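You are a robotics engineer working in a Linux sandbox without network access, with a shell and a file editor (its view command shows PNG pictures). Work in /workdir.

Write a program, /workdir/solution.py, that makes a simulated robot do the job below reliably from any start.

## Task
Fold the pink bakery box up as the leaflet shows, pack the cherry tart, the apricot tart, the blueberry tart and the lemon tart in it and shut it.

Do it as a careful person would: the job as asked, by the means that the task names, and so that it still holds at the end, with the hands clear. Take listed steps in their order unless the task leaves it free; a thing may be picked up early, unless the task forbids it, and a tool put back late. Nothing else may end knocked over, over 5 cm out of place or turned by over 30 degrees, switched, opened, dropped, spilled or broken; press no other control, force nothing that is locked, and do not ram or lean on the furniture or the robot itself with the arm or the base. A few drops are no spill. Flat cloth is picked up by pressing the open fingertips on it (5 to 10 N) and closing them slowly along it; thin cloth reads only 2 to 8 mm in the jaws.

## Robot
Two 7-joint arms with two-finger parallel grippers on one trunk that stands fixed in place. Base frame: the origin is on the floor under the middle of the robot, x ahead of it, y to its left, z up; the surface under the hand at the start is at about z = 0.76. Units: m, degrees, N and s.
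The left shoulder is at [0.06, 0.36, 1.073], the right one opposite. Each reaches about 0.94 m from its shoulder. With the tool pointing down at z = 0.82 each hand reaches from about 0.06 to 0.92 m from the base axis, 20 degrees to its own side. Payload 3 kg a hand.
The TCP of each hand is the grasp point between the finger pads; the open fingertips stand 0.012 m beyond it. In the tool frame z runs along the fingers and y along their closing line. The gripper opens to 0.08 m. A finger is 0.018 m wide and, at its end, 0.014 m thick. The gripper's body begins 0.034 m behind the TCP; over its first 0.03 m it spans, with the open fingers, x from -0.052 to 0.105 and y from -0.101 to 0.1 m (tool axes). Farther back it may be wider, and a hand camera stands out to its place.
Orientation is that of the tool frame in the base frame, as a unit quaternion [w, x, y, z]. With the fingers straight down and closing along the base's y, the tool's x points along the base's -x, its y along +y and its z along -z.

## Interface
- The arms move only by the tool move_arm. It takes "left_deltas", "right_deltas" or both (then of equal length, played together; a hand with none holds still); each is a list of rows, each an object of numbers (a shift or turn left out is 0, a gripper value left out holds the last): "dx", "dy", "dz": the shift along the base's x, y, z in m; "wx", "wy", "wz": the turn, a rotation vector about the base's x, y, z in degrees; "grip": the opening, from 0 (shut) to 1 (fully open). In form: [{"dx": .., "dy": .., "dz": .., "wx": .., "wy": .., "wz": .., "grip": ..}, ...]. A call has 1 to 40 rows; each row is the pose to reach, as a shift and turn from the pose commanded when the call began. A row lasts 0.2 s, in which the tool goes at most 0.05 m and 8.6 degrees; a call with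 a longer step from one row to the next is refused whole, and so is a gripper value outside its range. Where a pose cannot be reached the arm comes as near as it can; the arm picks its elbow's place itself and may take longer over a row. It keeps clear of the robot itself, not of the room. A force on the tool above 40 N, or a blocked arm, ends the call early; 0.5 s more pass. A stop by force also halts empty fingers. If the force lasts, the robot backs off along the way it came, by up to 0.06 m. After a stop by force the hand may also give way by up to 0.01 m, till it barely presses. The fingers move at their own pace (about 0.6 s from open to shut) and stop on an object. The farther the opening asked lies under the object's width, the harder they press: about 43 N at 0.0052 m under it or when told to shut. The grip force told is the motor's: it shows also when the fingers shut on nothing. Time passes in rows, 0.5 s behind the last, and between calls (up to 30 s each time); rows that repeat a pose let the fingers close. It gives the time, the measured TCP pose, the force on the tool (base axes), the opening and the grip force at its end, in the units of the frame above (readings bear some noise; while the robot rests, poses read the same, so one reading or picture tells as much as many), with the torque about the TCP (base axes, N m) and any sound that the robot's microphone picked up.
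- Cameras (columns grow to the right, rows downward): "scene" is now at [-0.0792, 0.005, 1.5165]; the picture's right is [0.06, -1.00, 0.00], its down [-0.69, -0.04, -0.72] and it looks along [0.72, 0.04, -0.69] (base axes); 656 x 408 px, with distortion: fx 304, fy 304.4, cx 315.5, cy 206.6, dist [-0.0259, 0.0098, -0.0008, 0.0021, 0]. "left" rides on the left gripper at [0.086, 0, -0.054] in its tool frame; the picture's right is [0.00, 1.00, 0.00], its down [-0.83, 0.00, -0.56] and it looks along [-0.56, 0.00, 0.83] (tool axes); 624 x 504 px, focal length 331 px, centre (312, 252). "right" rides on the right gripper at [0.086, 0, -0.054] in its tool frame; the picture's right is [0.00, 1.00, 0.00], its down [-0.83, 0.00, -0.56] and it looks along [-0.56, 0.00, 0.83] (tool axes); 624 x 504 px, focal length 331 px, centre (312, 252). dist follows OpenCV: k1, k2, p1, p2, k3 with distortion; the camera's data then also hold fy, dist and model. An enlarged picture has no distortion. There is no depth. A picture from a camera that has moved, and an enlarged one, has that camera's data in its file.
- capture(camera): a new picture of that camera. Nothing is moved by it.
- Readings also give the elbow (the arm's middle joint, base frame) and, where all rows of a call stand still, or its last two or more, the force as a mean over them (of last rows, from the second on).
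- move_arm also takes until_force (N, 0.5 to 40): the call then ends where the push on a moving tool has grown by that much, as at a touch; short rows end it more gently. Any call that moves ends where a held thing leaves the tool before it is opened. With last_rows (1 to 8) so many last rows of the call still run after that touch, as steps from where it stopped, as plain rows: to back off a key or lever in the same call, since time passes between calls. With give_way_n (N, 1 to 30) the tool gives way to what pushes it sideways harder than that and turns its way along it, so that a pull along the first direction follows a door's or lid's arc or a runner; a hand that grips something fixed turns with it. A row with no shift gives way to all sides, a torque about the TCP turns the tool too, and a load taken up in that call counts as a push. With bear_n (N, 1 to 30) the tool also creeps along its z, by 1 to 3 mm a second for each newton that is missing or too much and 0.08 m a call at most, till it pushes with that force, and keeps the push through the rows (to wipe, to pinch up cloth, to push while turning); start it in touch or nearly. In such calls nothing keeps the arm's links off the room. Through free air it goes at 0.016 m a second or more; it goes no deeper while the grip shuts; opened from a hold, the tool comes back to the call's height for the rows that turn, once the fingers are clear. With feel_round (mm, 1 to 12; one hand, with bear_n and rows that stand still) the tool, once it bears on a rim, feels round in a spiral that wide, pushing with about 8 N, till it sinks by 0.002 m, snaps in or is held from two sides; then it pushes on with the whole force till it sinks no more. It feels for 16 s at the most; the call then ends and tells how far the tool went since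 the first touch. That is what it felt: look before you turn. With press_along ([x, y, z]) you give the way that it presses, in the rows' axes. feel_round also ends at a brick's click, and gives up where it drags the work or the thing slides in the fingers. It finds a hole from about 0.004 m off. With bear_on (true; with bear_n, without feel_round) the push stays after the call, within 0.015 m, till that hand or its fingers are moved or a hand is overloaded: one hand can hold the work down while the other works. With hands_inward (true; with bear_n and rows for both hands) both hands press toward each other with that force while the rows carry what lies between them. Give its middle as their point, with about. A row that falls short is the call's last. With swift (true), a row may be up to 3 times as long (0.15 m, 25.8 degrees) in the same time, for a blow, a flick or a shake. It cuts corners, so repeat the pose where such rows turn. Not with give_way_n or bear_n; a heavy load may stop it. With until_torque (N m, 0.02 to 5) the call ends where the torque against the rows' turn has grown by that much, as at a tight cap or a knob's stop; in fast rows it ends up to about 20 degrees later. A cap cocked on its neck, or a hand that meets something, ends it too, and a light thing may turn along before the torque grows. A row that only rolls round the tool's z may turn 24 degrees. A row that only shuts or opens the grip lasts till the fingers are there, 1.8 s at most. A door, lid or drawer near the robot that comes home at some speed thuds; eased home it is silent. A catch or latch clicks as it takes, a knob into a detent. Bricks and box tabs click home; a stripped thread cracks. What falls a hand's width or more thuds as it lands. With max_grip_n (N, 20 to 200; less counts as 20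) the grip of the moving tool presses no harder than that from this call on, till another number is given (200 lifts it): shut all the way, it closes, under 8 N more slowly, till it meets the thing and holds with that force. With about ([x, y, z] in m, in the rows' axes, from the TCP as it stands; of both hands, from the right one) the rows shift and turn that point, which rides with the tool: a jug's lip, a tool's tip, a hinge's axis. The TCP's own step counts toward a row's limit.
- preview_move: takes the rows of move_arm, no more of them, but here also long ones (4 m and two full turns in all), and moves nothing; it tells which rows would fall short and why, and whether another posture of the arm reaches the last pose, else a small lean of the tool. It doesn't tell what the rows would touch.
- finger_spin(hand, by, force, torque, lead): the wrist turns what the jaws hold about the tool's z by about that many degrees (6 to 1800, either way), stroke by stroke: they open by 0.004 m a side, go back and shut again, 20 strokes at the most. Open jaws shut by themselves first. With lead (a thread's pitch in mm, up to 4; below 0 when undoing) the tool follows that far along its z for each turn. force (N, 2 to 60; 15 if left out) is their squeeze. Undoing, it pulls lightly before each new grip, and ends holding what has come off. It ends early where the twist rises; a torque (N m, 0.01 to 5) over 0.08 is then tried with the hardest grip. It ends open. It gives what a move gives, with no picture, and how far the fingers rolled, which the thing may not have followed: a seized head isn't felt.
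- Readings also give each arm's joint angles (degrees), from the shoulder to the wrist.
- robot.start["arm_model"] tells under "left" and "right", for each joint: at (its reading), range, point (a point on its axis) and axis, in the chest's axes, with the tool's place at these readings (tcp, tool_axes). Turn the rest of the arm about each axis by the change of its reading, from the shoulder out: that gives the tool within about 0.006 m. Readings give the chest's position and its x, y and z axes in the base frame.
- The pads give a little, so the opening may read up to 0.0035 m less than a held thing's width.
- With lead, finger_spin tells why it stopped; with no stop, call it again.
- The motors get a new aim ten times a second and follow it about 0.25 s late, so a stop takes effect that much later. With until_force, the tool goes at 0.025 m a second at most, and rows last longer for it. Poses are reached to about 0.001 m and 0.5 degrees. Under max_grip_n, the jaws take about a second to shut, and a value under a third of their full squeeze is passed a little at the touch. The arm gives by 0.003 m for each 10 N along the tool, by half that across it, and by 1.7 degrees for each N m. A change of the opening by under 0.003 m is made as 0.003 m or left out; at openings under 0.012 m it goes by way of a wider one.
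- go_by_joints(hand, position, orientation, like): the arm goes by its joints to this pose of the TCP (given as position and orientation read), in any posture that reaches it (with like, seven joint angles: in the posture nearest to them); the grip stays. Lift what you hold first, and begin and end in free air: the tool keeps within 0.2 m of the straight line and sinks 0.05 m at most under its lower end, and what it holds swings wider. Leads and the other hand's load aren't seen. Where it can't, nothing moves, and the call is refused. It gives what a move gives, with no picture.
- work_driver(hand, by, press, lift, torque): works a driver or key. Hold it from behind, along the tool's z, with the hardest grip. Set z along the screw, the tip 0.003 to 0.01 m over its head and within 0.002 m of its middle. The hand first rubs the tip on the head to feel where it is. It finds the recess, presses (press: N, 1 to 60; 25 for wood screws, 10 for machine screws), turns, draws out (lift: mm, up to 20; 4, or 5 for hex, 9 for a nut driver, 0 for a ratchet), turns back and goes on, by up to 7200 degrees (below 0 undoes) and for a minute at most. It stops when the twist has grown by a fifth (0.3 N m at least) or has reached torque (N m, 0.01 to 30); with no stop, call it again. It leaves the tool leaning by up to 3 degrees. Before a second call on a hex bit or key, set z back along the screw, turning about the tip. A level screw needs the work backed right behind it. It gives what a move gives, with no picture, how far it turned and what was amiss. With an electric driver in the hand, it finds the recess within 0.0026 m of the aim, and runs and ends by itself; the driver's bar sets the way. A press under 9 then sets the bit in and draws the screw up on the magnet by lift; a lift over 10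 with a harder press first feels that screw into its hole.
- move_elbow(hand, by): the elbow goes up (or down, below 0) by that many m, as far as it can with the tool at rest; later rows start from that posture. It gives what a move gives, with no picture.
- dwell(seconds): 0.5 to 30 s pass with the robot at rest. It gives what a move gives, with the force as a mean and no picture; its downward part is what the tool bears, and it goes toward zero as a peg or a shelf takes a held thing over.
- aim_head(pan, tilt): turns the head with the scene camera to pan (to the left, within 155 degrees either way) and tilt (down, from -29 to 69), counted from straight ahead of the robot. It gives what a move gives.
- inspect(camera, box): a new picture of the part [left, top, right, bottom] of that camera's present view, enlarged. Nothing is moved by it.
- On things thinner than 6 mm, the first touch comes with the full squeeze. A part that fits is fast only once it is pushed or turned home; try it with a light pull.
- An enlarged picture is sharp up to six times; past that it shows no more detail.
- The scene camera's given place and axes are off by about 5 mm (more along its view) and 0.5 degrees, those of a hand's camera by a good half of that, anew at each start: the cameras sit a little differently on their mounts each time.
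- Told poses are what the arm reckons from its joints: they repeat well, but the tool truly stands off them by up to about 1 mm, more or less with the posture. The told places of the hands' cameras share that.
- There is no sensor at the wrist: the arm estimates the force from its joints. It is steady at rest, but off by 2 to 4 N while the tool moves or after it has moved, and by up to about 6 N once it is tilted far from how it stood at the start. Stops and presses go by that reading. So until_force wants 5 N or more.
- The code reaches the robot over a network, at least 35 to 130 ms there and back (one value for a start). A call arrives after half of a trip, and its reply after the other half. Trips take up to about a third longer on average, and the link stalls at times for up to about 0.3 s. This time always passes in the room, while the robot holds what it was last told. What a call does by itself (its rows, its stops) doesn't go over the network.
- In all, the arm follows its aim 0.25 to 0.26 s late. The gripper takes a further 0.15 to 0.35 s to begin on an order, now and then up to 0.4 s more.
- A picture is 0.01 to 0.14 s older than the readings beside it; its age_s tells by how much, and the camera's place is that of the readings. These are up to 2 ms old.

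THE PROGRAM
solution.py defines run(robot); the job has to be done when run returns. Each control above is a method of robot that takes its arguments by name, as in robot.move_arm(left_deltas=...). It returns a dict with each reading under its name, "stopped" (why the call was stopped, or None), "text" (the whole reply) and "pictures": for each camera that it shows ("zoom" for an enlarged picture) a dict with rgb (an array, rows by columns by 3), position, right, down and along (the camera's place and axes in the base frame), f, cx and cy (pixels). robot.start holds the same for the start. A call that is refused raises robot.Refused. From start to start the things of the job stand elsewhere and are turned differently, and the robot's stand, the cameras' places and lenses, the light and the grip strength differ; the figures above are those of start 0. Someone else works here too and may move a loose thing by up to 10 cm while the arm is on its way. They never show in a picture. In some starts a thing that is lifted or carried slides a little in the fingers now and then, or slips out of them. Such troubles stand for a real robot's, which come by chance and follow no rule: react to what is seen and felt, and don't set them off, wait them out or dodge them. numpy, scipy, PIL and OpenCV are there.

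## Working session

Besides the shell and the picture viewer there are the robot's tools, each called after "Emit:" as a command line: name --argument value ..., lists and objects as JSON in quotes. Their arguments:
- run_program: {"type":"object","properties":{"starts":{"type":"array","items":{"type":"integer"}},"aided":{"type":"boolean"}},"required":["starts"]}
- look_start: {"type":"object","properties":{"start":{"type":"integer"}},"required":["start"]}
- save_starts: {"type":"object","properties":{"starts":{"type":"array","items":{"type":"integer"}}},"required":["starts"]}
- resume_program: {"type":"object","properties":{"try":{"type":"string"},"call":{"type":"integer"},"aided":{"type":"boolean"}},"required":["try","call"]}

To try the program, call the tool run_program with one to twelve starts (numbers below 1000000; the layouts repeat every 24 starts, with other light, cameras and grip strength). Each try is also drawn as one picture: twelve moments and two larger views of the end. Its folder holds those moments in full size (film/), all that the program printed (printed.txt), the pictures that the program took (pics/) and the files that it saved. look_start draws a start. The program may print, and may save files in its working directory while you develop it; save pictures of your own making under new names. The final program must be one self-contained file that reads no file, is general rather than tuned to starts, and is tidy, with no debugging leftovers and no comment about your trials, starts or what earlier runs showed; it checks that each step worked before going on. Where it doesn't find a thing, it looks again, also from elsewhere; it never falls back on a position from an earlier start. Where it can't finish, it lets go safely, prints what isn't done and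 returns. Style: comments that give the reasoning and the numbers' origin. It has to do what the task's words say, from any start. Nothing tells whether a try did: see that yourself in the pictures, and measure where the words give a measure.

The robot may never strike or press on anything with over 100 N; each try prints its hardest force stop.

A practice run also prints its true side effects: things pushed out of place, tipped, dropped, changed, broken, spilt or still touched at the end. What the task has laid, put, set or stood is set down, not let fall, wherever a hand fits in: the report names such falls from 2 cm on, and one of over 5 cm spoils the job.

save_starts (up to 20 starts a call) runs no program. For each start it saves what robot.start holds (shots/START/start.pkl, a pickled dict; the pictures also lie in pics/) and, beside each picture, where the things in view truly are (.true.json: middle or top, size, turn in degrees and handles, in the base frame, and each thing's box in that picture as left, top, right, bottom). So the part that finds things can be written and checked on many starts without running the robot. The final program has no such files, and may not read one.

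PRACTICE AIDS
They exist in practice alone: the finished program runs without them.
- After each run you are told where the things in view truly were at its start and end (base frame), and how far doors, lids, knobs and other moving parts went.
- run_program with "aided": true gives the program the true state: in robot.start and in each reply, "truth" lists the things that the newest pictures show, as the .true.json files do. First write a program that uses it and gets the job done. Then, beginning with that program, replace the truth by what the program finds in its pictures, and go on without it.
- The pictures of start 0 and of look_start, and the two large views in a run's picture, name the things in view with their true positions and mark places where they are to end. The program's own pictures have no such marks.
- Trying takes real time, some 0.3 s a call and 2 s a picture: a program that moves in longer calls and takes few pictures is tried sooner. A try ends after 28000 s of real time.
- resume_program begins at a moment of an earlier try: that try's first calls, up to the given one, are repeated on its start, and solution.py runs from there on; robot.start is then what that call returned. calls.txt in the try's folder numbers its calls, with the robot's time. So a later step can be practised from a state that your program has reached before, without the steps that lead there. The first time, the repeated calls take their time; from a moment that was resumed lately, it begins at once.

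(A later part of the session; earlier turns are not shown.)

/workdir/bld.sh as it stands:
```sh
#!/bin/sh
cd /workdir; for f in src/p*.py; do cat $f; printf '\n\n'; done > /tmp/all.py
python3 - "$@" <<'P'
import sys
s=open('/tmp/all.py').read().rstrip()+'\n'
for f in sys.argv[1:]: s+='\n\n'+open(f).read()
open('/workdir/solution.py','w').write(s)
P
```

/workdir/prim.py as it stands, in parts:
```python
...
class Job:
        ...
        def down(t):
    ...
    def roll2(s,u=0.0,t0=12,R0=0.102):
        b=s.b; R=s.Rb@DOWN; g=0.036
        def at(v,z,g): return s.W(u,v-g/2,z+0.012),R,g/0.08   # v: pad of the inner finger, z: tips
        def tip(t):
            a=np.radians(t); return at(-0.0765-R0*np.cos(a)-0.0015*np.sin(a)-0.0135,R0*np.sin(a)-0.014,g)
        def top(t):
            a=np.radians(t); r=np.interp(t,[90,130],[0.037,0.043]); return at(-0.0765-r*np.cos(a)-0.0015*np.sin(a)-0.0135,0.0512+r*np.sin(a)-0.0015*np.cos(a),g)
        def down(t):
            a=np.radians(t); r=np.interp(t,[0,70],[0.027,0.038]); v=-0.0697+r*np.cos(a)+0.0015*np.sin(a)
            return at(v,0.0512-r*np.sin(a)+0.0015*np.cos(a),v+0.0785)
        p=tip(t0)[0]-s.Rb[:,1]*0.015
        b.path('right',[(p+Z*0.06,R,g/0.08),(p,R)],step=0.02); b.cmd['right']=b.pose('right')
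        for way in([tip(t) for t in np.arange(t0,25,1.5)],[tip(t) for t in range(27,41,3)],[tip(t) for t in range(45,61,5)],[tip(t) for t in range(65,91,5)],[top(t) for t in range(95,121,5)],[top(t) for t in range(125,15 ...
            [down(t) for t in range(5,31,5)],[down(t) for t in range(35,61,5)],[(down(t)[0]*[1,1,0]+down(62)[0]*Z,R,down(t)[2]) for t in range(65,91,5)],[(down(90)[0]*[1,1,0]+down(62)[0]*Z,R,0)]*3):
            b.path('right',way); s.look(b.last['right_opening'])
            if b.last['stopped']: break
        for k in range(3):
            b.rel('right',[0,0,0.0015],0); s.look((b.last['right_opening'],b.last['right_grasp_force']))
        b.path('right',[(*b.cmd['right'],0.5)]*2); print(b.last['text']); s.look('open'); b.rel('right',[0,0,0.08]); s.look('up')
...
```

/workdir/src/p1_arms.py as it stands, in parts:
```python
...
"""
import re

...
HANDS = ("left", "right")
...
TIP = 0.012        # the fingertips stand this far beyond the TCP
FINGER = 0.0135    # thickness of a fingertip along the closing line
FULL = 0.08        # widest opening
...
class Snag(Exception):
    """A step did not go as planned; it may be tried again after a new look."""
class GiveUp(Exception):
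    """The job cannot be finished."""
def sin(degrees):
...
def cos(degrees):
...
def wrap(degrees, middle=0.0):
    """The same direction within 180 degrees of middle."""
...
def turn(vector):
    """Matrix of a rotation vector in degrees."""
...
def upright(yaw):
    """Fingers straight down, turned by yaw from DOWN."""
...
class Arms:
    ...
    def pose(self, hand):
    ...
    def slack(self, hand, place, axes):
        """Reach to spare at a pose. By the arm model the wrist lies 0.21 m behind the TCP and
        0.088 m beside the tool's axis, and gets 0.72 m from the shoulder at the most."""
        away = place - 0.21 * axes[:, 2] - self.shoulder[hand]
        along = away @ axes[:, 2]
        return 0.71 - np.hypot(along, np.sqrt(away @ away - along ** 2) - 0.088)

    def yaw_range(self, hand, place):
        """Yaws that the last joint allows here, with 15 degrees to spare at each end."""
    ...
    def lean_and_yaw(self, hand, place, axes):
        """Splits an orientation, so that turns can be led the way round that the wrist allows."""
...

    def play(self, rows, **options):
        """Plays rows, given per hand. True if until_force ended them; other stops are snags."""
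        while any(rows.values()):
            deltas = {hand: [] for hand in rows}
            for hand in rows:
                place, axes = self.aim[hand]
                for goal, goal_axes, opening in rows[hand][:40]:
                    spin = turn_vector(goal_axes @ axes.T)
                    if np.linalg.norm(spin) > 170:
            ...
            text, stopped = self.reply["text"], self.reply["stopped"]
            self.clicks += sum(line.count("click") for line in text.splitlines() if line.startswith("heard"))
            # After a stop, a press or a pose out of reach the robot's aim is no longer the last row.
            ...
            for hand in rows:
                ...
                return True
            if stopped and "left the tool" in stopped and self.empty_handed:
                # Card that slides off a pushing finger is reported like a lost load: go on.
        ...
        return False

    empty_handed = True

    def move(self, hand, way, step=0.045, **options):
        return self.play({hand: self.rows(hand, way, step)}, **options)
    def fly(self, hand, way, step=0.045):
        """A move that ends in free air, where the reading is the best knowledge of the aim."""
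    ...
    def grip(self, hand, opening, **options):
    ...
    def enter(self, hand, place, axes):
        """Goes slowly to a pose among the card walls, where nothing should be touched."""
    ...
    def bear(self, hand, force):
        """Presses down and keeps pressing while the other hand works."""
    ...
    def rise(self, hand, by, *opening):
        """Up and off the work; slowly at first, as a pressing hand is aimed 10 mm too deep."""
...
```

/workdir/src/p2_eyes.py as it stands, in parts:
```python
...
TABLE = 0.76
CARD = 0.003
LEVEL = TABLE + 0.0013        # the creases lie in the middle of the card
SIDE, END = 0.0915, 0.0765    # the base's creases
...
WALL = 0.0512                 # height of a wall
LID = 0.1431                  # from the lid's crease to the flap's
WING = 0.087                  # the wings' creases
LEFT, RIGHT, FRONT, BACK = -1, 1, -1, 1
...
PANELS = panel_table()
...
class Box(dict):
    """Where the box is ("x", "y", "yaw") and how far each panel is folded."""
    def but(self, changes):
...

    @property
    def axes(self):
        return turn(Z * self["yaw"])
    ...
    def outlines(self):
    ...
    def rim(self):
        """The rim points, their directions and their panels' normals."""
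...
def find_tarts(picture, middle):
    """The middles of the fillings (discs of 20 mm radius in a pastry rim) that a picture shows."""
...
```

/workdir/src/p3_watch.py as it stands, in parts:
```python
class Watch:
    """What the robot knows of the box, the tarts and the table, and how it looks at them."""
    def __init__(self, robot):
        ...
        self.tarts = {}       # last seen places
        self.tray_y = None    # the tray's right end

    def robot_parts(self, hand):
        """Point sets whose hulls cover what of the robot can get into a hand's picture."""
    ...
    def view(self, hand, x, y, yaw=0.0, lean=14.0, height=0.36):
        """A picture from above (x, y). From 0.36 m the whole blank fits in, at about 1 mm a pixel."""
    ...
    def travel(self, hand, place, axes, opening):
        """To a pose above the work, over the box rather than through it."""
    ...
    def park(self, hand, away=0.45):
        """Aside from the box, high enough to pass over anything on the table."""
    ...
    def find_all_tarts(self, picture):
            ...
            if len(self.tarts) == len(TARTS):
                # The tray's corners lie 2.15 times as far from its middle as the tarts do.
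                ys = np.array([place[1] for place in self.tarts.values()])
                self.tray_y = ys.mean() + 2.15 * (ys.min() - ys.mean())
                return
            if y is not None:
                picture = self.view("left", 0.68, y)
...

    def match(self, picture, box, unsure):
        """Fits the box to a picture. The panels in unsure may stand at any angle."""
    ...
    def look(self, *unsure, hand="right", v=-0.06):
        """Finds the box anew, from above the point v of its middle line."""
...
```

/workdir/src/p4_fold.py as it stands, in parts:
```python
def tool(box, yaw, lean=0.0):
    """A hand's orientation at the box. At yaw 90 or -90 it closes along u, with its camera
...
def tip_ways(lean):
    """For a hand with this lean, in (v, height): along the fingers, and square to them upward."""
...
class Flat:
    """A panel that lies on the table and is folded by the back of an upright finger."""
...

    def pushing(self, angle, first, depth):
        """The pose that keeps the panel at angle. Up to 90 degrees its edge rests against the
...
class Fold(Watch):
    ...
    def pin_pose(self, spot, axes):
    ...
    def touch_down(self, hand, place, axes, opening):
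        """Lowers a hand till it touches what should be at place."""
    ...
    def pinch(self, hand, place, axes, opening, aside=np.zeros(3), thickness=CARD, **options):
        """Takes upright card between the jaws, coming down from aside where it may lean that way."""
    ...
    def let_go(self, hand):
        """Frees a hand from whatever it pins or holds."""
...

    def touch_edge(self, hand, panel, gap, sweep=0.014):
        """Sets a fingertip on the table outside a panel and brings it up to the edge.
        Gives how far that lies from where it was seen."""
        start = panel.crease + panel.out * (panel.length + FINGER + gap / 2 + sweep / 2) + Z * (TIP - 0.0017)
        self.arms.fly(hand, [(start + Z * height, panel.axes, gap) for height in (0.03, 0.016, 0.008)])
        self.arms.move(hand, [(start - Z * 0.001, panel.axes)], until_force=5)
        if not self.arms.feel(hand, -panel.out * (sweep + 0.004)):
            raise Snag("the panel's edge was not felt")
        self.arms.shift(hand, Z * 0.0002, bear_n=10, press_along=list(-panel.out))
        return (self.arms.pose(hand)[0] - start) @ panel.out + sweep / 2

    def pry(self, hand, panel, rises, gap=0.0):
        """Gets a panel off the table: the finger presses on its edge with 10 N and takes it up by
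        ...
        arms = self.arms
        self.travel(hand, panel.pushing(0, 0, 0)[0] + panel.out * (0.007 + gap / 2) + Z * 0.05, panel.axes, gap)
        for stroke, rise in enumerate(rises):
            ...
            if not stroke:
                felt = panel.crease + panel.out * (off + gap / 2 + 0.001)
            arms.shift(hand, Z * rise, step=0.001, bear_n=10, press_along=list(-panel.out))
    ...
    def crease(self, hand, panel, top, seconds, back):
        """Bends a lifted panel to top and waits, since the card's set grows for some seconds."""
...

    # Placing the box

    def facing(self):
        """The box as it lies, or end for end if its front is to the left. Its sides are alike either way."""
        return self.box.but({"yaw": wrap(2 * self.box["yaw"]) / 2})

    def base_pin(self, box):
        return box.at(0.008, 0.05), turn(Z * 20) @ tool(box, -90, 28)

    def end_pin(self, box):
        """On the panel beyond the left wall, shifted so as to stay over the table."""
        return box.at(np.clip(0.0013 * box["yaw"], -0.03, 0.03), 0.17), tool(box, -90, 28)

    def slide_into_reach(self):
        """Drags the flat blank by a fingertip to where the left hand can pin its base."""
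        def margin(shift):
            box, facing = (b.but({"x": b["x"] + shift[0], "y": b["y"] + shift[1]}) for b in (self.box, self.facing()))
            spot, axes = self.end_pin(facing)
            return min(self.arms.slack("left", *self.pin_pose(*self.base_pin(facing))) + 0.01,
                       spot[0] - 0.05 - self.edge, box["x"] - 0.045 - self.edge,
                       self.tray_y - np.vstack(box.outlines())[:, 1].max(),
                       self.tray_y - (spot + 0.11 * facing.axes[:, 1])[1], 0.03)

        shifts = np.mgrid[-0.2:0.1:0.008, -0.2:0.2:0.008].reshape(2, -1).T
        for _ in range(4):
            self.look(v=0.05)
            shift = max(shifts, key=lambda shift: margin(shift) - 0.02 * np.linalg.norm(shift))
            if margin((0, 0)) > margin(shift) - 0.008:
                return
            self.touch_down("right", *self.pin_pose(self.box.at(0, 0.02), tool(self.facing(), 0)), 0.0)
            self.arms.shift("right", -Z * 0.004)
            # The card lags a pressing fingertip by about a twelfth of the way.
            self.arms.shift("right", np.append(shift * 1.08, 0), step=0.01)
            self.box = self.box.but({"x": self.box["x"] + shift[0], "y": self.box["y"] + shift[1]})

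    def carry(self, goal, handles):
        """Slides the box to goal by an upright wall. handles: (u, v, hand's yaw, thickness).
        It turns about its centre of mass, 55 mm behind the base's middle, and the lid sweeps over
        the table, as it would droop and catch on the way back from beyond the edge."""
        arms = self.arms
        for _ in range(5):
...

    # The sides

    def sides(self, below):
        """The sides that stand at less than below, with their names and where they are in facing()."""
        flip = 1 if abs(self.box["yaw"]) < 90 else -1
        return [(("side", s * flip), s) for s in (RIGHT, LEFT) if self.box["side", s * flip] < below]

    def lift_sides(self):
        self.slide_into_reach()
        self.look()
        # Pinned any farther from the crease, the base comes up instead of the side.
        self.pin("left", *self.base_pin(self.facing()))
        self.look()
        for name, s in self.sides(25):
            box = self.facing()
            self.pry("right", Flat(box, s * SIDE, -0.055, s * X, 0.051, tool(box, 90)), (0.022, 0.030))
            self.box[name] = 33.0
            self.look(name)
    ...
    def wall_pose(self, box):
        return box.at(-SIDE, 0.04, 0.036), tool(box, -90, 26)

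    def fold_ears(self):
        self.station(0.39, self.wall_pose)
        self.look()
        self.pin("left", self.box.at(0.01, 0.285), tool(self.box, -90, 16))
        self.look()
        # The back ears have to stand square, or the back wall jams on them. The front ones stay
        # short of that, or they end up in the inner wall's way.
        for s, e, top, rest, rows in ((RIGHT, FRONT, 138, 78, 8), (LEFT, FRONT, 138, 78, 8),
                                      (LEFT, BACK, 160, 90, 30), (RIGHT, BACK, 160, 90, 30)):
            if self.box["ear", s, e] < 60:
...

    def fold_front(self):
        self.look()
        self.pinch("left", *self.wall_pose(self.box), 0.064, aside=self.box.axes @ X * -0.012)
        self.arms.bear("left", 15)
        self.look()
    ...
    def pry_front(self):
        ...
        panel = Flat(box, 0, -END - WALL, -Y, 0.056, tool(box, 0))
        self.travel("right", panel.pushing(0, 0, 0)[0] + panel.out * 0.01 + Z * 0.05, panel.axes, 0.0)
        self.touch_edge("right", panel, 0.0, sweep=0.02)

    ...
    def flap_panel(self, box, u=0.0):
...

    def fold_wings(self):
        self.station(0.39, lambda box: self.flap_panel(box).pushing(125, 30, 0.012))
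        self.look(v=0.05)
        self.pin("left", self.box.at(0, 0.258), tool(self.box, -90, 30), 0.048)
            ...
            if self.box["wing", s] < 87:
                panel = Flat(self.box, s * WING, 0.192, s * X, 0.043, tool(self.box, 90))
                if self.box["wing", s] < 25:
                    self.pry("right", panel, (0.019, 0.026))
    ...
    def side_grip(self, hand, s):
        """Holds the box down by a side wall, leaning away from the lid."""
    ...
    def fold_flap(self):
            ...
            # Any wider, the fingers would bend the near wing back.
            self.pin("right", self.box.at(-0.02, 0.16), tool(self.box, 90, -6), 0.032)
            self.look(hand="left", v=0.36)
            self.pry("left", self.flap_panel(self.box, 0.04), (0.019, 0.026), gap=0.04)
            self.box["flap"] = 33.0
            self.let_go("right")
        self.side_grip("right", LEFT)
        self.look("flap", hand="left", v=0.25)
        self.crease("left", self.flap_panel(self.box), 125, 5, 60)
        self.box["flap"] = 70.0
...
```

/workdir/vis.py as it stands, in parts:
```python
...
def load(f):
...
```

```bash
cd /workdir; python3 - <<'E'
def sub(f,*pairs):
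    s=open(f).read()
    for a,b in zip(pairs[::2],pairs[1::2]):
        assert s.count(a)==1,(f,a,s.count(a))
        s=s.replace(a,b)
    open(f,'w').write(s)
sub('src/p1_arms.py',
"np.sqrt(away @ away - along ** 2)","np.sqrt((away ** 2).sum(-1) - along ** 2)",
"def play(self, rows, **options):","def play(self, rows, loaded=False, **options):",
'and "left the tool" in stopped and self.empty_handed:','and "left the tool" in stopped and not loaded:',
"    empty_handed = True\n\n","")
sub('src/p3_watch.py',
"        self.tray_y = None    # the tray's right end\n","        self.tray = None      # its middle and axes\n",
'''                # The tray's corners lie 2.15 times as far from its middle as the tarts do.
                ys = np.array([place[1] for place in self.tarts.values()])
                self.tray_y = ys.mean() + 2.15 * (ys.min() - ys.mean())
                return
''','''                # The tarts stand in a rectangle that is longer the way the tray is.
                places = np.array([*self.tarts.values()])
                self.tray = places.mean(0), np.linalg.svd(places - places.mean(0))[2][:2].T
                return
''',
'''    def match(self''','''    def tray_gap(self, points):
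        """How far points keep from the tray, which measures 0.19 by 0.145 m."""
        middle, axes = self.tray
        return (abs((points - middle) @ axes) - [0.095, 0.0725]).max(-1)

    def match(self''')
s=open('src/p4_fold.py').read()
a=s.index("    # Placing the box"); b=s.index("    # The sides")
s=s[:a]+'''    # Placing the box

    def best_shift(self, box, left=(), right=(), supported=(), clear=()):
        """The shortest shift of the box that brings the poses left and right within reach, the points
        in supported over the table, and the card and the points in clear off the tray.
        None if it is about as good where it is."""
        shifts = np.pad(np.mgrid[-0.2:0.2:81j, -0.3:0.4:141j].reshape(2, -1).T, ((0, 0), (0, 1)))
        card = np.vstack(box.outlines())
        margins = [self.arms.slack(hand, place + shifts, axes) + 0.005
                   for hand, poses in zip(HANDS, (left, right)) for place, axes, *_ in poses]
        margins += [point[0] + shifts[:, 0] - self.edge for point in (*supported, box.at(0, 0) - 0.05 * X)]
        margins += [self.tray_gap(point + shifts) for point in (*clear, *card, *box.rim()[0][::5])]
        margin = np.minimum(np.min(margins, 0), 0.02)
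        way = np.linalg.norm(shifts, axis=1)
        best = np.argmax(margin - 0.02 * way)
        return None if margin[way.argmin()] >= min(0.004, margin[best] - 0.004) else shifts[best]

    def drag(self, shift):
        """Moves the flat blank under a fingertip, which it follows by about 92 %."""
        self.touch_down("right", *self.pin_pose(self.box.at(0, 0.02), upright(0)), 0.0)
        self.arms.shift("right", -Z * 0.004)
        self.arms.shift("right", shift / 0.92, step=0.01)
        self.box = self.box.shifted(shift)

    def station(self, yaw, needs):
        """Brings the box to that yaw and to a place that suits the next step. needs gives, for a box,
        what best_shift is to look after."""
        for _ in range(5):
            turned = abs(wrap(self.box["yaw"] - yaw)) < 4
            shift = self.best_shift(self.box, **needs(self.box)) if turned else None
            if turned and shift is None:
                return
            goal = self.box.but({"yaw": yaw})
            shift = self.best_shift(goal, **needs(goal))
            self.carry(goal if shift is None else goal.shifted(shift))
            self.look(v=0.05)
        raise Snag("the box did not come to its place")

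    def carry(self, goal):
        """Slides the box toward goal by a wall, turning it as far as the wrist allows. It turns about
        its centre of mass, 55 mm behind the base's middle, with the lid sweeping over the table:
        beyond the edge that would droop and catch on its way back."""
        arms, box = self.arms, self.box
        wanted = wrap(goal["yaw"], -90) - wrap(box["yaw"], -90)
        if box["inner"] > 60:
            place, yaws, thickness = box.at(0, -0.073, 0.038), (0, 180), 0.01
        else:
            place, yaws, thickness = box.at(-SIDE * np.sign(cos(box["yaw"])), 0.03, 0.038), (-90, 90), CARD
        low, high = arms.yaw_range("right", box.at(0, 0))
        yaws = sorted((wrap(box["yaw"] + yaw, (low + high) / 2) for yaw in yaws), key=abs)
        by, yaw = max(((np.clip(wanted, low - yaw, high - yaw), yaw) for yaw in yaws if low < yaw < high),
                      key=lambda choice: abs(choice[0]))
        start, end = box.at(0, 0.055), goal.at(0, 0.055)
        stops = [(start + (end - start) * part, by * part) for part in np.linspace(0, 1, 6)[1:]]
        if abs(wanted) > 40:
            # Both ends of the blank reach 0.27 m from there; the leaflet stands 0.37 m from the edge.
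            pivot = np.array([self.edge + 0.075, start[1], LEVEL])
            while self.tray_gap(pivot) < 0.285:
                pivot[1] -= 0.005
            stops = [(pivot, angle) for angle in np.linspace(0, by, int(abs(by) / 8) + 2)]
            stops += [(end, by)] * bool(by == wanted)
        self.pinch("right", place, upright(yaw), 0.05, thickness=thickness, max_grip_n=25)
        try:
            arms.move("right", [(middle + turn(Z * angle) @ (place - start) + Z * 0.0005, upright(yaw + angle))
                                for middle, angle in stops], step=0.02, loaded=True)
        finally:
            now, axes = arms.pose("right")
            angle = arms.lean_and_yaw("right", now, axes)[3] - yaw
            x, y, _ = now + turn(Z * angle) @ (box.at(0, 0) - place)
            self.box = box.but({"x": x, "y": y, "yaw": wrap(box["yaw"] + angle)})
        self.let_go("right")

'''+s[b:]
open('src/p4_fold.py','w').write(s)
sub('src/p2_eyes.py','''    @property
    def axes''','''    def shifted(self, by):
        return self.but({"x": self["x"] + by[0], "y": self["y"] + by[1]})

    @property
    def axes''')
sub('src/p4_fold.py',
"(off + gap / 2 + 0.001)","(off + gap / 2)",
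'''    # The sides

''','''    # The sides

    def facing(self):
        """The box as it lies, or end for end if its front is to the left. Its sides are alike either way."""
        return self.box.but({"yaw": wrap(2 * self.box["yaw"]) / 2})

    def base_pin(self, box):
        return box.at(0.008, 0.05), turn(Z * 20) @ tool(box, -90, 28)

    def end_pin(self, box):
        """On the panel beyond the base's left end, shifted so as to stay over the table."""
        return box.at(np.clip(0.0013 * box["yaw"], -0.03, 0.03), 0.17), tool(box, -90, 28)

    def side_panel(self, box, s, v):
        return Flat(box, s * SIDE, v, s * X, 0.051, tool(box, 90))

''',
'''        self.slide_into_reach()
        self.look()
''','''        for _ in range(4):
            self.look()
            box = self.facing()
            end, axes = self.end_pin(box)
            shift = self.best_shift(self.box, left=[self.pin_pose(*self.base_pin(box)), self.pin_pose(end, axes)],
                                    right=[self.side_panel(box, RIGHT, v).outside() for v in (-0.055, 0.03)],
                                    supported=[end - 0.048 * X], clear=[end + 0.125 * box.axes @ Y])
            if shift is None:
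                break
            self.drag(shift)
''',
'''            box = self.facing()
            self.pry("right", Flat(box, s * SIDE, -0.055, s * X, 0.051, tool(box, 90)), (0.022, 0.030))
''','''            self.pry("right", self.side_panel(self.facing(), s, -0.055), (0.022, 0.030))
''',
'''            box = self.facing()
            self.crease("right", Flat(box, s * SIDE, 0.03, s * X, 0.051, tool(box, 90)), 162, 10, 88)
''','''            self.crease("right", self.side_panel(self.facing(), s, 0.03), 162, 10, 88)
''',
'''    def pushing(self''','''    def outside(self, gap=0.0):
        """The pose with the fingertip on the table, 8 mm off the panel's edge."""
        return self.crease + self.out * (self.length + 0.008 + FINGER + gap / 2) + Z * (TIP + TABLE - LEVEL), self.axes

    def pushing(self''',
'''gap, sweep=0.014):''','''gap=0.0):''',
'''        start = panel.crease + panel.out * (panel.length + FINGER + gap / 2 + sweep / 2) + Z * (TIP - 0.0017)
''','''        start, _ = panel.outside(gap)
''',
"start - Z * 0.001, panel.axes)]","start - Z * 0.0014, panel.axes)]",
"(sweep + 0.004)","0.018",
"@ panel.out + sweep / 2","@ panel.out + 0.008",
"panel.pushing(0, 0, 0)[0] + panel.out * (0.007 + gap / 2) + Z * 0.05","panel.outside(gap)[0] + Z * 0.05",
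"panel.pushing(0, 0, 0)[0] + panel.out * 0.01 + Z * 0.05","panel.outside()[0] + Z * 0.05",
'self.touch_edge("right", panel, 0.0, sweep=0.02)','self.touch_edge("right", panel)',
'''        return box.at(-SIDE, 0.04, 0.036), tool(box, -90, 26)

    def fold_ears(self):
        self.station(0.39, self.wall_pose)
        self.look()
''','''        return box.at(-SIDE, 0.04, 0.036), tool(box, -90, 26)

    def tray_needs(self, box):
        """For the ears and the front. The near wall will be pressed down, so it has to be over the table."""
        return dict(left=[self.wall_pose(box)], supported=[box.at(-SIDE, 0)], clear=[box.at(0, 0.325)],
                    right=[(box.at(SIDE + 0.012, 0.12, 0.036), tool(box, -90))])

    def fold_ears(self):
        self.station(0, self.tray_needs)
        self.look()
''',
'''    def fold_front(self):
        self.look()
''','''    def fold_front(self):
        self.station(0, self.tray_needs)
        self.look()
''',
'''    def fold_wings(self):
        self.station(0.39, lambda box: self.flap_panel(box).pushing(125, 30, 0.012))
''','''    def wing_panel(self, box, s):
        return Flat(box, s * WING, 0.192, s * X, 0.043, tool(box, 90))

    def lid_needs(self, box):
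        """For the wings and the flap. The left hand's camera and outer finger come down near the tray."""
        return dict(left=[self.flap_panel(box, -0.02).pushing(125, 30, 0.012)],
                    right=[self.wing_panel(box, RIGHT).outside()], supported=[box.at(-0.04, 0.258)],
                    clear=[box.at(0.02, 0.38), box.at(-0.02, 0.38)])

    def fold_wings(self):
        self.station(0, self.lid_needs)
''',
"Flat(self.box, s * WING, 0.192, s * X, 0.043, tool(self.box, 90))\n","self.wing_panel(self.box, s)\n",
'self.box.at(-0.02, 0.16)','self.box.at(0.02, 0.16)',
'self.flap_panel(self.box, 0.04)','self.flap_panel(self.box, -0.04)',
'''        self.side_grip("right", LEFT)''','''        self.side_grip("right", RIGHT)''',
'self.flap_panel(self.box), 125','self.flap_panel(self.box, -0.02), 125',
)
E
cat > src/p5_pack.py <<'E'
# Places for the tarts (u, v). They leave a finger's width between them, and room for the flap.
SLOTS = [(u, v) for v in (0.034, -0.028) for u in (-0.035, 0.035)]
TART_GRIP = TABLE + 0.0255    # TCP height: the pads take the crust and the palm clears the walls


def on_lid(back, lid, r):
    """In (v, height): the point of the lid r from its crease, and the way out of the lid's top."""
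    point = np.array([END + WALL * cos(back) + r * cos(back + lid), WALL * sin(back) + r * sin(back + lid)])
    return point, np.array([sin(back + lid), -cos(back + lid)])


class Job(Fold):
    """Packing and shutting. For these the box stands beside the tray with its lid to the right."""

    def packing_needs(self, box):
        # Either hand may pack, but one of them has to reach the front slots and hold the near wall.
        return dict(left=[(box.at(-0.035, -0.028, 0.025), tool(box, 90, -10))],
                    right=[self.lid_push(90, 90, 0.069, box)], supported=[box.at(SIDE, 0)],
                    clear=[box.at(u, -0.1) for u in (-SIDE, 0, SIDE)])

    # The back wall

    def raise_back(self):
        self.station(180, self.packing_needs)
        self.side_grip("left", RIGHT)
        self.look(v=0.15)
        if self.box["back"] < 10:
            self.lift_lid()
            self.box["back"] = 17.0
            self.look("back", v=0.15)
        self.swing_back()
        self.box["back"] = 45.0
        self.let_go("left")
        self.look("back", "lid", v=0.08)

    def lift_lid(self):
        """Takes the lid by its near wing and swings it up round the back wall's crease, far enough that
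        a finger fits under it afterwards."""
        def at(part):
            point, top = on_lid(42 * part, 5 * part, 0.102 + 0.001 * part)
            axes = self.box.axes @ turn(X * (23 * part - 15)) @ turn(Y * -5) @ upright(-90)
            return self.box.at(0.083, *(point - top * 0.035)), axes

        self.pinch("right", *at(0), 0.04, max_grip_n=20)
        self.arms.move("right", [*map(at, np.linspace(0, 1, 14)), *[at(1)] * 20, *map(at, np.linspace(1, 0.4, 6))])
        self.let_go("right")

    def swing_back(self):
        """Pushes the lid up from beneath with both fingers till the back wall stands upright."""
        along, up = tip_ways(50)

        def at(back, lid):
            r = np.interp(back, [11, 90], [0.120, 0.130])
            # While the lid is flatter than the fingers, its end rides on their backs.
            point, top = on_lid(back, lid, r if back + lid >= 40 else 0.1446)
            tip = point + CARD / 2 * top + along * (0 if back + lid >= 40 else 0.1446 - r)
            tip -= up * 0.009 * np.clip(-4 * up @ top, -1, 1)
            return self.box.at(0, *(tip - along * TIP)), tool(self.box, 90, 50)

        first = int(max(11, self.box["back"] - 8))
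        place, axes = at(first, 0)
        behind = place + self.box.axes @ Y * 0.045
        self.travel("right", behind + Z * 0.1, axes, 0.056)
        self.arms.enter("right", behind, axes)
        self.arms.move("right", [at(first, 0)], step=0.02)
        self.arms.move("right", [*(at(back, back / 8) for back in range(first, 90, 3)), *[at(90, 18)] * 15])
        self.arms.move("right", [at(back, back / 7 - 6) for back in range(85, 35, -5)])
        self.arms.fly("right", [(self.arms.aim["right"][0] + self.box.axes @ Y * 0.09, axes)])

    # The tarts

    def packed(self, name):
        u, v, _ = (self.tarts[name] - self.box.at(0, 0)) @ self.box.axes
        return abs(u) < SIDE - 0.025 and -0.038 < v < END - 0.025

    def putting(self, hand, slot, lean):
        """The pose that sets a tart down. The hand leans 10 degrees at most here, as its palm is just
        above the walls; a tart that was taken with more lean touches with its edge."""
        s = 1 if hand == "left" else -1
        place = self.box.at(*slot, TART_GRIP - 0.001 - LEVEL + 0.02 * sin(max(0, lean - 10)))
        return place, tool(self.box, 90 * s, -s * min(lean, 10))

    def way_to_pack(self, name, slot):
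        """The best (merit, hand, orientation, lean) to take a tart with for a slot."""
        place = self.tarts[name] * [1, 1, 0] + Z * TART_GRIP
        others = np.array([self.tarts[other] for other in self.tarts if other != name]) - place
        best = (-np.inf,)
        for hand in HANDS:
            low, high = self.arms.yaw_range(hand, place)
            for lean in (0, 5, 10, 15, 20):
                reach = self.arms.slack(hand, *self.putting(hand, slot, lean))
                for yaw in range(-90, 91, 10):
                    axes = upright(yaw) @ turn(Y * -lean)
                    # The open fingers fill 30 to 46 mm from the middle; a tart's radius is 25 mm.
                    beside = np.maximum(abs(abs(others @ upright(yaw))[:, :2] - [0, 0.038]) - [0.009, 0.008], 0)
                    room = np.linalg.norm(beside, axis=1).min() - 0.025
                    merit = min(reach, self.arms.slack(hand, place, axes), 0.01) + min(room, 0.005) - 1e-4 * lean
                    merit -= 1e-5 * abs(yaw - (-90 if hand == "left" else 90)) + 0.002 * (hand == "right")
                    if low < yaw < high and merit > best[0]:
                        best = merit, hand, axes, lean
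        return best

    def choose_slot(self, name):
        """The slot for this tart that leaves the others within reach of theirs too."""
        waiting = [name] + [other for other in TARTS if other != name and not self.packed(other)]
        free = sorted(SLOTS, key=lambda slot: -min([np.linalg.norm((self.box.at(*slot) - self.tarts[other])[:2])
                                                    for other in TARTS if other not in waiting], default=0))
        free = free[:len(waiting)]
        merit = {(tart, slot): self.way_to_pack(tart, slot)[0] for tart in waiting for slot in free}
        return max(itertools.permutations(free), key=lambda slots: sorted(merit[pair] for pair in zip(waiting, slots)))[0]

    def spot(self, name):
        """Finds a tart anew: where it was, then on the way to the box, then all round."""
        here, box = self.tarts[name], self.box.at(0, 0)
        for x, y, _ in (here, (here + box) / 2, box, here + 0.2 * Y, here + 0.1 * X):
            hand = "left" if y > -0.15 else "right"
            self.stand_by(hand)
            picture = self.view(hand, x - 0.04, y, height=0.3)
            seen = find_tarts(picture, picture.place)
            self.tarts.update(seen)
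            if name in seen:
                return
        raise Snag("the %s tart is not to be seen" % name)

    def stand_by(self, busy):
        """Puts the other hand aside, where its camera still sees the box."""
        hand, s = ("right", -1) if busy == "left" else ("left", 1)
        self.clear(hand)
        self.arms.view(hand, self.box.at(0, 0, 0.42) + [-0.05, s * 0.33, 0], -90 * s, 8)
        return hand

    def pack(self, name):
        arms = self.arms
        self.spot(name)
        if self.packed(name):
            return
        slot = self.choose_slot(name)
        _, hand, axes, lean = self.way_to_pack(name, slot)
        watcher = self.stand_by(hand)
        # The last look is from just above, in case the tart was moved meanwhile.
        for _ in range(3):
            place = self.tarts[name] * [1, 1, 0] + Z * TART_GRIP
            arms.fly(hand, [(place + Z * 0.085, axes, 0.06)])
            seen = find_tarts(self.picture(hand), place)
            if name not in seen:
                raise Snag("the %s tart is not under the hand" % name)
            self.tarts[name] = seen[name]
            if np.linalg.norm((seen[name] - place)[:2]) < 0.006:
                break
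        place = self.tarts[name] * [1, 1, 0] + Z * TART_GRIP
        arms.fly(hand, [(place + Z * 0.025, axes)])
        arms.enter(hand, place, axes)
        # The crust gives 1 mm for about 0.55 N, so 5 mm under its width hold it with 3 N; 7 N would dent it.
        arms.grip(hand, 0.045)
        if arms.reply[hand + "_grasp_force"] < 0.8:
            raise Snag("the %s tart was not gripped" % name)
        # It is carried as low as the walls allow.
        over = Z * (WALL + 0.008)
        put, put_axes = self.putting(hand, slot, lean)
        arms.move(hand, [(place + over, axes), (put + over, put_axes)], step=0.025, loaded=True)
        box, support = self.match(self.picture(watcher), self.box, ())
        if support < 0.55:
            self.look(hand=watcher, v=0.25 if watcher == "right" else -0.25)
        put, put_axes = self.putting(hand, slot, lean)
        arms.move(hand, [(put + over, put_axes), (put + Z * 0.012, put_axes)], step=0.012, loaded=True)
        arms.move(hand, [(put, put_axes)], step=0.003, loaded=True)
        arms.grip(hand, 0.055)
        arms.rise(hand, 0.09)
        self.tarts[name] = put
        self.spot(name)

    # Shutting

    def lid_push(self, back, lid, r, box=None):
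        """Wide open jaws behind the lid: one finger pushes the lid at r, and as that tips over, the hand
        rights itself so that the other finger keeps the back wall upright."""
        box = box or self.box
        lean = min(50, np.degrees(np.arccos(min(1, (0.069 * sin(lid) + CARD / 2) / FULL))))
        along, up = tip_ways(lean)
        point, top = on_lid(back, lid, r)
        tip = point + top * (CARD / 2 + max(0, -FINGER * up @ top))
        return box.at(0.02, *(tip - up * FULL / 2 - along * TIP)), tool(box, 180, lean), FULL

    def flap_push(self, lid, flap, off=0.0):
        """The left fingertips on the flap, 27 mm from its crease."""
        along, up = tip_ways(-25)
        angle = 90 + lid + flap
        tip = on_lid(90, lid, LID)[0] + 0.027 * np.array([cos(angle), sin(angle)])
        tip += (CARD / 2 + off) * np.array([sin(angle), -cos(angle)])
        return self.box.at(0, *(tip - 0.008 * up - 0.011 * along)), tool(self.box, 90, -25), 0.024

    def shut(self):
        arms = self.arms
        self.station(180, self.packing_needs)
        self.park("left")
        self.look("back", "lid", v=0.08)
        # The left fingertips press on the front wall, lying low to stay clear of the flap.
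        along, up = tip_ways(-47)
        self.touch_down("left", self.box.at(0, *([-0.073, WALL + CARD / 2] + up * 0.008 - along * TIP)),
                        tool(self.box, 90, -47), 0.048)
        arms.bear("left", 18)
        self.look(v=0.12)
        backward = self.box.axes @ Y
        first = int(min(self.box["back"], 80))
        place, axes, _ = self.lid_push(first, self.box["lid"] + 3, 0.122)
        self.travel("right", place + backward * 0.06 + Z * 0.06, axes, FULL)
        arms.move("right", [(place + backward * 0.04, axes), (place, axes)], step=0.02)
        arms.move("right", [self.lid_push(back, 5 + (back - 47) / 8, 0.122) for back in np.linspace(first, 90, 13)])
        arms.move("right", [self.lid_push(90, 13, r) for r in np.linspace(0.122, 0.069, 8)])
        arms.move("right", [self.lid_push(90, lid, 0.069) for lid in np.linspace(15, 65, 30)])
        # The flap would land on the front wall, so it is bent in and led down inside.
        arms.rise("left", 0.012)
        arms.shift("left", -backward * 0.03)
        arms.fly("left", [self.flap_push(65, 70, 0.025), self.flap_push(65, 70, 0.01)])
        arms.move("left", [self.flap_push(65, flap) for flap in np.linspace(68, 106, 14)])
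        for lid in (68, 71, 74, 77):
            arms.move("right", [self.lid_push(90, lid, 0.069)])
            arms.move("left", [self.flap_push(lid, np.interp(lid, [65, 77], [106, 101]))])
        arms.move("left", [self.flap_push(77, 101, 0.006)])
        arms.shift("left", Z * 0.01 - backward * 0.02)
        arms.move("right", [self.lid_push(90, lid, 0.069) for lid in (79, 81, 83, 85, 87, 88, 89, 90, 90, 90)])
        arms.shift("right", (backward + Z) * 0.01)
        arms.shift("right", backward * 0.03 + Z * 0.08)
        self.box.update(back=88.0, lid=92.0, flap=88.0)
        self.park("left")
        self.look("back", "lid", v=0.0)

    # The whole job

    def steps(self):
        """In order: what is to be done, how, and how to tell that it is."""
        def standing(least, *names):
            return lambda: all(self.box[name] > least for name in names)

        sides, wings = ([(kind, s) for s in (LEFT, RIGHT)] for kind in ("side", "wing"))
        ears = [("ear", s, e) for s in (LEFT, RIGHT) for e in (FRONT, BACK)]
        return [("find the blank and the tarts", self.survey, lambda: self.edge is not None),
                ("lift the sides", self.lift_sides, standing(25, *sides)),
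                ("stand the sides up", self.crease_sides, standing(83, *sides)),
                ("fold the ears in", self.fold_ears, standing(60, *ears)),
                ("roll the front wall in", self.fold_front, standing(80, "front", "inner")),
                ("fold the wings", self.fold_wings, standing(87, *wings)),
                ("fold the flap", self.fold_flap, standing(55, "flap")),
                ("raise the back wall", self.raise_back, standing(35, "back")),
                *[("pack the %s tart" % name, lambda name=name: self.pack(name), lambda name=name: self.packed(name))
                  for name in TARTS],
                ("shut the lid", self.shut, standing(83, "back", "lid"))]

    def attempt(self, what, do, done):
        """Up to four goes at a step. After a snag both hands let go, and the box is looked at again."""
        snagged = False
        for _ in range(4):
            try:
                if snagged:
                    self.withdraw()
                    if self.edge is not None:
                        self.look()
                    snagged = False
                if not done():
                    do()
                if done():
                    return
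            except (Snag, self.robot.Refused) as snag:
                print("Trying to %s: %s." % (what, snag))
                snagged = True
        raise GiveUp("could not " + what)

    def withdraw(self):
        for hand in reversed(HANDS):
            self.let_go(hand)
        self.park("left")


def run(robot):
    job = Job(robot)
    steps = job.steps()
    try:
        while steps:
            job.attempt(*steps[0])
            del steps[0]
    except GiveUp as reason:
        print("Stopped: %s. Not done: %s." % (reason, "; ".join(what for what, *_ in steps)))
    try:
        job.withdraw()
        job.park("right", 0.25)
    except (Snag, robot.Refused) as snag:
        print("The hands could not be taken quite clear: %s." % snag)
E
sed -i 's/^import re$/import itertools\nimport re/' src/p1_arms.py
cat > ex/dev.py <<'E'
import builtins, pickle, sys
LOG=open('log.txt','w')
def print(*a,**k): builtins.print(*a,file=LOG,flush=True)
def _ab(k): return ''.join(w[0] for w in k.split()) if ' ' in k else k
def _nm(k): return k if isinstance(k,str) else {'side':'%ss','wing':'%slw','ear':'%s%se'}[k[0]]%(('lr'[k[1]>0],)+(('fb'[k[2]>0],) if len(k)>2 else ()))
_TN={'front wall':'front','wall top':'top','inner wall':'inner','back wall':'back','lid flap':'flap','front flap':'flap'}
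class Spy:
    def __init__(s,r): s.r=r; s.start=r.start; s.Refused=r.Refused; s.n=N0; s.truth=None; s.t=0; s.job=None; s.tl=open('trace.txt','w')
    def __getattr__(s,name):
        def f(**k):
            s.n+=1; r=getattr(s.r,name)(**k); s.t=r.get('t',s.t)
            if name=='capture': s.truth=r.get('truth')
            if name=='move_arm':
                fr=sys._getframe(1); st=[]
                while fr and len(st)<9: st.append(fr.f_code.co_name); fr=fr.f_back
                st='<'.join(x for x in st if x not in('play','move','attempt','run','_run','<lambda>','<module>','w'))[:60]
                h='left' if 'left_deltas' in k else 'right'
                builtins.print(s.n,round(s.t,1),h[0],st,len(k[h+'_deltas']),np.round(r[h+'_position'],4).tolist(),r[h+'_force'],r[h+'_opening'],r[h+'_grasp_force'],'q7',round(r[h+'_joint angles'][6]),file=s.tl,flush=True)
                ex=[l[:130] for l in r['text'].split('\n') if not l.startswith(('t:','left_','right_','chest','head','left joints','right joints','truth','stops so far')) and 'as much as was asked' not in l and l.strip()]
                ex=[l for l in ex if not l.startswith(('bore','pressed'))]
                if ex: print('  >>',s.n,h[0],st,ex)
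            return r
        return f
def _truth(spy):
    t=spy.truth
    if not t: return {}
    return {(lambda n:_TN.get(n,_ab(n)))(x['name'].replace('pink bakery box','').strip() or 'box'):x for x in (t['things'] if isinstance(t,dict) else t)}
_pic=Watch.picture; PICS=[]
def _picture(self,hand):
    p=_pic(self,hand); d=dict(n=self.robot.n,hand=hand,shot=dict(rgb=p.rgb,position=p.place,right=p.axes[0],down=p.axes[1],along=p.axes[2],f=p.f,cx=p.centre[0],cy=p.centre[1]),mount=p.mount.copy(),parts=self.robot_parts(hand),box=dict(self.box),truth=_truth(self.robot))
    pickle.dump(d,open('v%04d.pkl'%self.robot.n,'wb')); return p
Watch.picture=_picture
_match=Watch.match
def _m(self,picture,box,unsure):
    r=_match(self,picture,box,unsure); self.support=r[1]; return r
Watch.match=_m
_look=Watch.look
def _l(self,*unsure,**k):
    try: _look(self,*unsure,**k)
    finally:
        T=_truth(self.robot); b=self.box; e=''
        if 'box' in T: e='err %.1f %.1f %.1f tilt %s'%((b['x']-T['box']['centre'][0])*1e3,(b['y']-T['box']['centre'][1])*1e3,wrap(b['yaw']-T['box']['yaw']),T['box']['tilt'])
        print(' look',self.robot.n,'(%.3f %.3f %.1f) s%.2f'%(b['x'],b['y'],b['yaw'],self.support),e,' '.join(('*' if n in unsure else '')+'%s=%.0f'%(_nm(n),b[n])+('/%.0f'%T[_nm(n)]['now'] if _nm(n) in T and 'now' in T[_nm(n)] else '') for n in PANELS if n in unsure or (_nm(n) in T and abs(T[_nm(n)].get('now',0)-b[n])>3)))
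Watch.look=_l
_att=Job.attempt
def _a(self,what,do,done):
    global SKIP
    if SKIP and what!=SKIP: return
    SKIP=None
    st=dict(what=what,n=self.robot.n,box={k:float(v) for k,v in self.box.items()},mounts={h:m.tolist() for h,m in self.mounts.items()},edge=self.edge and float(self.edge),tarts={k:v.tolist() for k,v in self.tarts.items()},tray=self.tray and [x.tolist() for x in self.tray])
    builtins.print(st,file=open('states.txt','a')); print('==',what,'call',self.robot.n,'t',round(self.robot.t))
    if what==STOP: raise GiveUp('dev stop')
    _att(self,what,do,done)
Job.attempt=_a
_run=run
def run(robot):
    if STATE:
        s=robot.start if 'left_position' in robot.start else robot.dwell(seconds=0.5)
        spy=Spy(robot); spy.n+=s is not robot.start; spy.start={**s,'arm_model':ARM}
        init=Job.__init__
        def _i(self,r):
            init(self,r); self.box=Box(STATE['box']); self.edge=STATE['edge']; self.tarts={k:np.array(v) for k,v in STATE['tarts'].items()}; self.tray=tuple(map(np.array,STATE['tray']))
            for h in HANDS: self.mounts[h][:]=STATE['mounts'][h]
        Job.__init__=_i
    else: spy=Spy(robot)
    try: _run(spy)
    except Exception:
        import traceback; print(traceback.format_exc())
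    print('END t',spy.t,'calls',spy.n)
E
cat > dv.py <<'E'
"""dv.py [stop-prefix|-] [run-dir stage-prefix]: builds the dev solution"""
import sys,pickle,subprocess,re
a=sys.argv[1:]+['-']; state=None
names=["find the blank and the tarts","lift the sides","stand the sides up","fold the ears in","roll the front wall in","fold the wings","fold the flap","raise the back wall"]+["pack the %s tart"%n for n in("cherry","apricot","blueberry","lemon")]+["shut the lid"]
stop=next((n for n in names if a[0] in n),None) if a[0]!='-' else None
if len(a)>3:
    state=[s for s in map(eval,open(f'runs/{a[1]}/states.txt')) if a[2] in s['what']][0]; print('resume',a[1],'call',state['n'])
arm={h:{'point':pickle.load(open('shots/0/start.pkl','rb'))['arm_model'][h]['point']} for h in('left','right')}
open('/tmp/dev.py','w').write(f"STOP={stop!r}; STATE={state!r}; SKIP={state and state['what']!r}; N0={state['n'] if state else 0}; ARM={arm!r}\n"+open('ex/dev.py').read())
subprocess.run(['./bld.sh','/tmp/dev.py'])
E
python3 dv.py - && python3 -c "
import ast;ast.parse(open('/workdir/solution.py').read())"; python3 -m pyflakes solution.py 2>&1 | head; python3 - <<'E'
import json,glob
print(sorted({x['name'] for f in glob.glob('/workdir/shots/*/pics/*.true.json') for x in (lambda d:d['things'] if isinstance(d,dict) else d)(json.load(open(f))) if 'pink' in x['name']}))
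E
head -5 runs/053_start7/calls.txt
```

```text
python3.13: No module named pyflakes
['pink bakery box', 'pink bakery box back wall', 'pink bakery box front wall', 'pink bakery box inner wall', 'pink bakery box inside', 'pink bakery box left back ear', 'pink bakery box left front ear', 'pink bakery box left lid wing', 'pink bakery box left side', 'pink bakery box lid', 'pink bakery box lid flap', 'pink bakery box right back ear', 'pink bakery box right front ear', 'pink bakery box right lid wing', 'pink bakery box right side', 'pink bakery box wall top']
1 2.0 s move_arm
2 2.1 s capture
3 3.7 s move_arm
4 3.8 s capture
5 7.2 s move_arm
```

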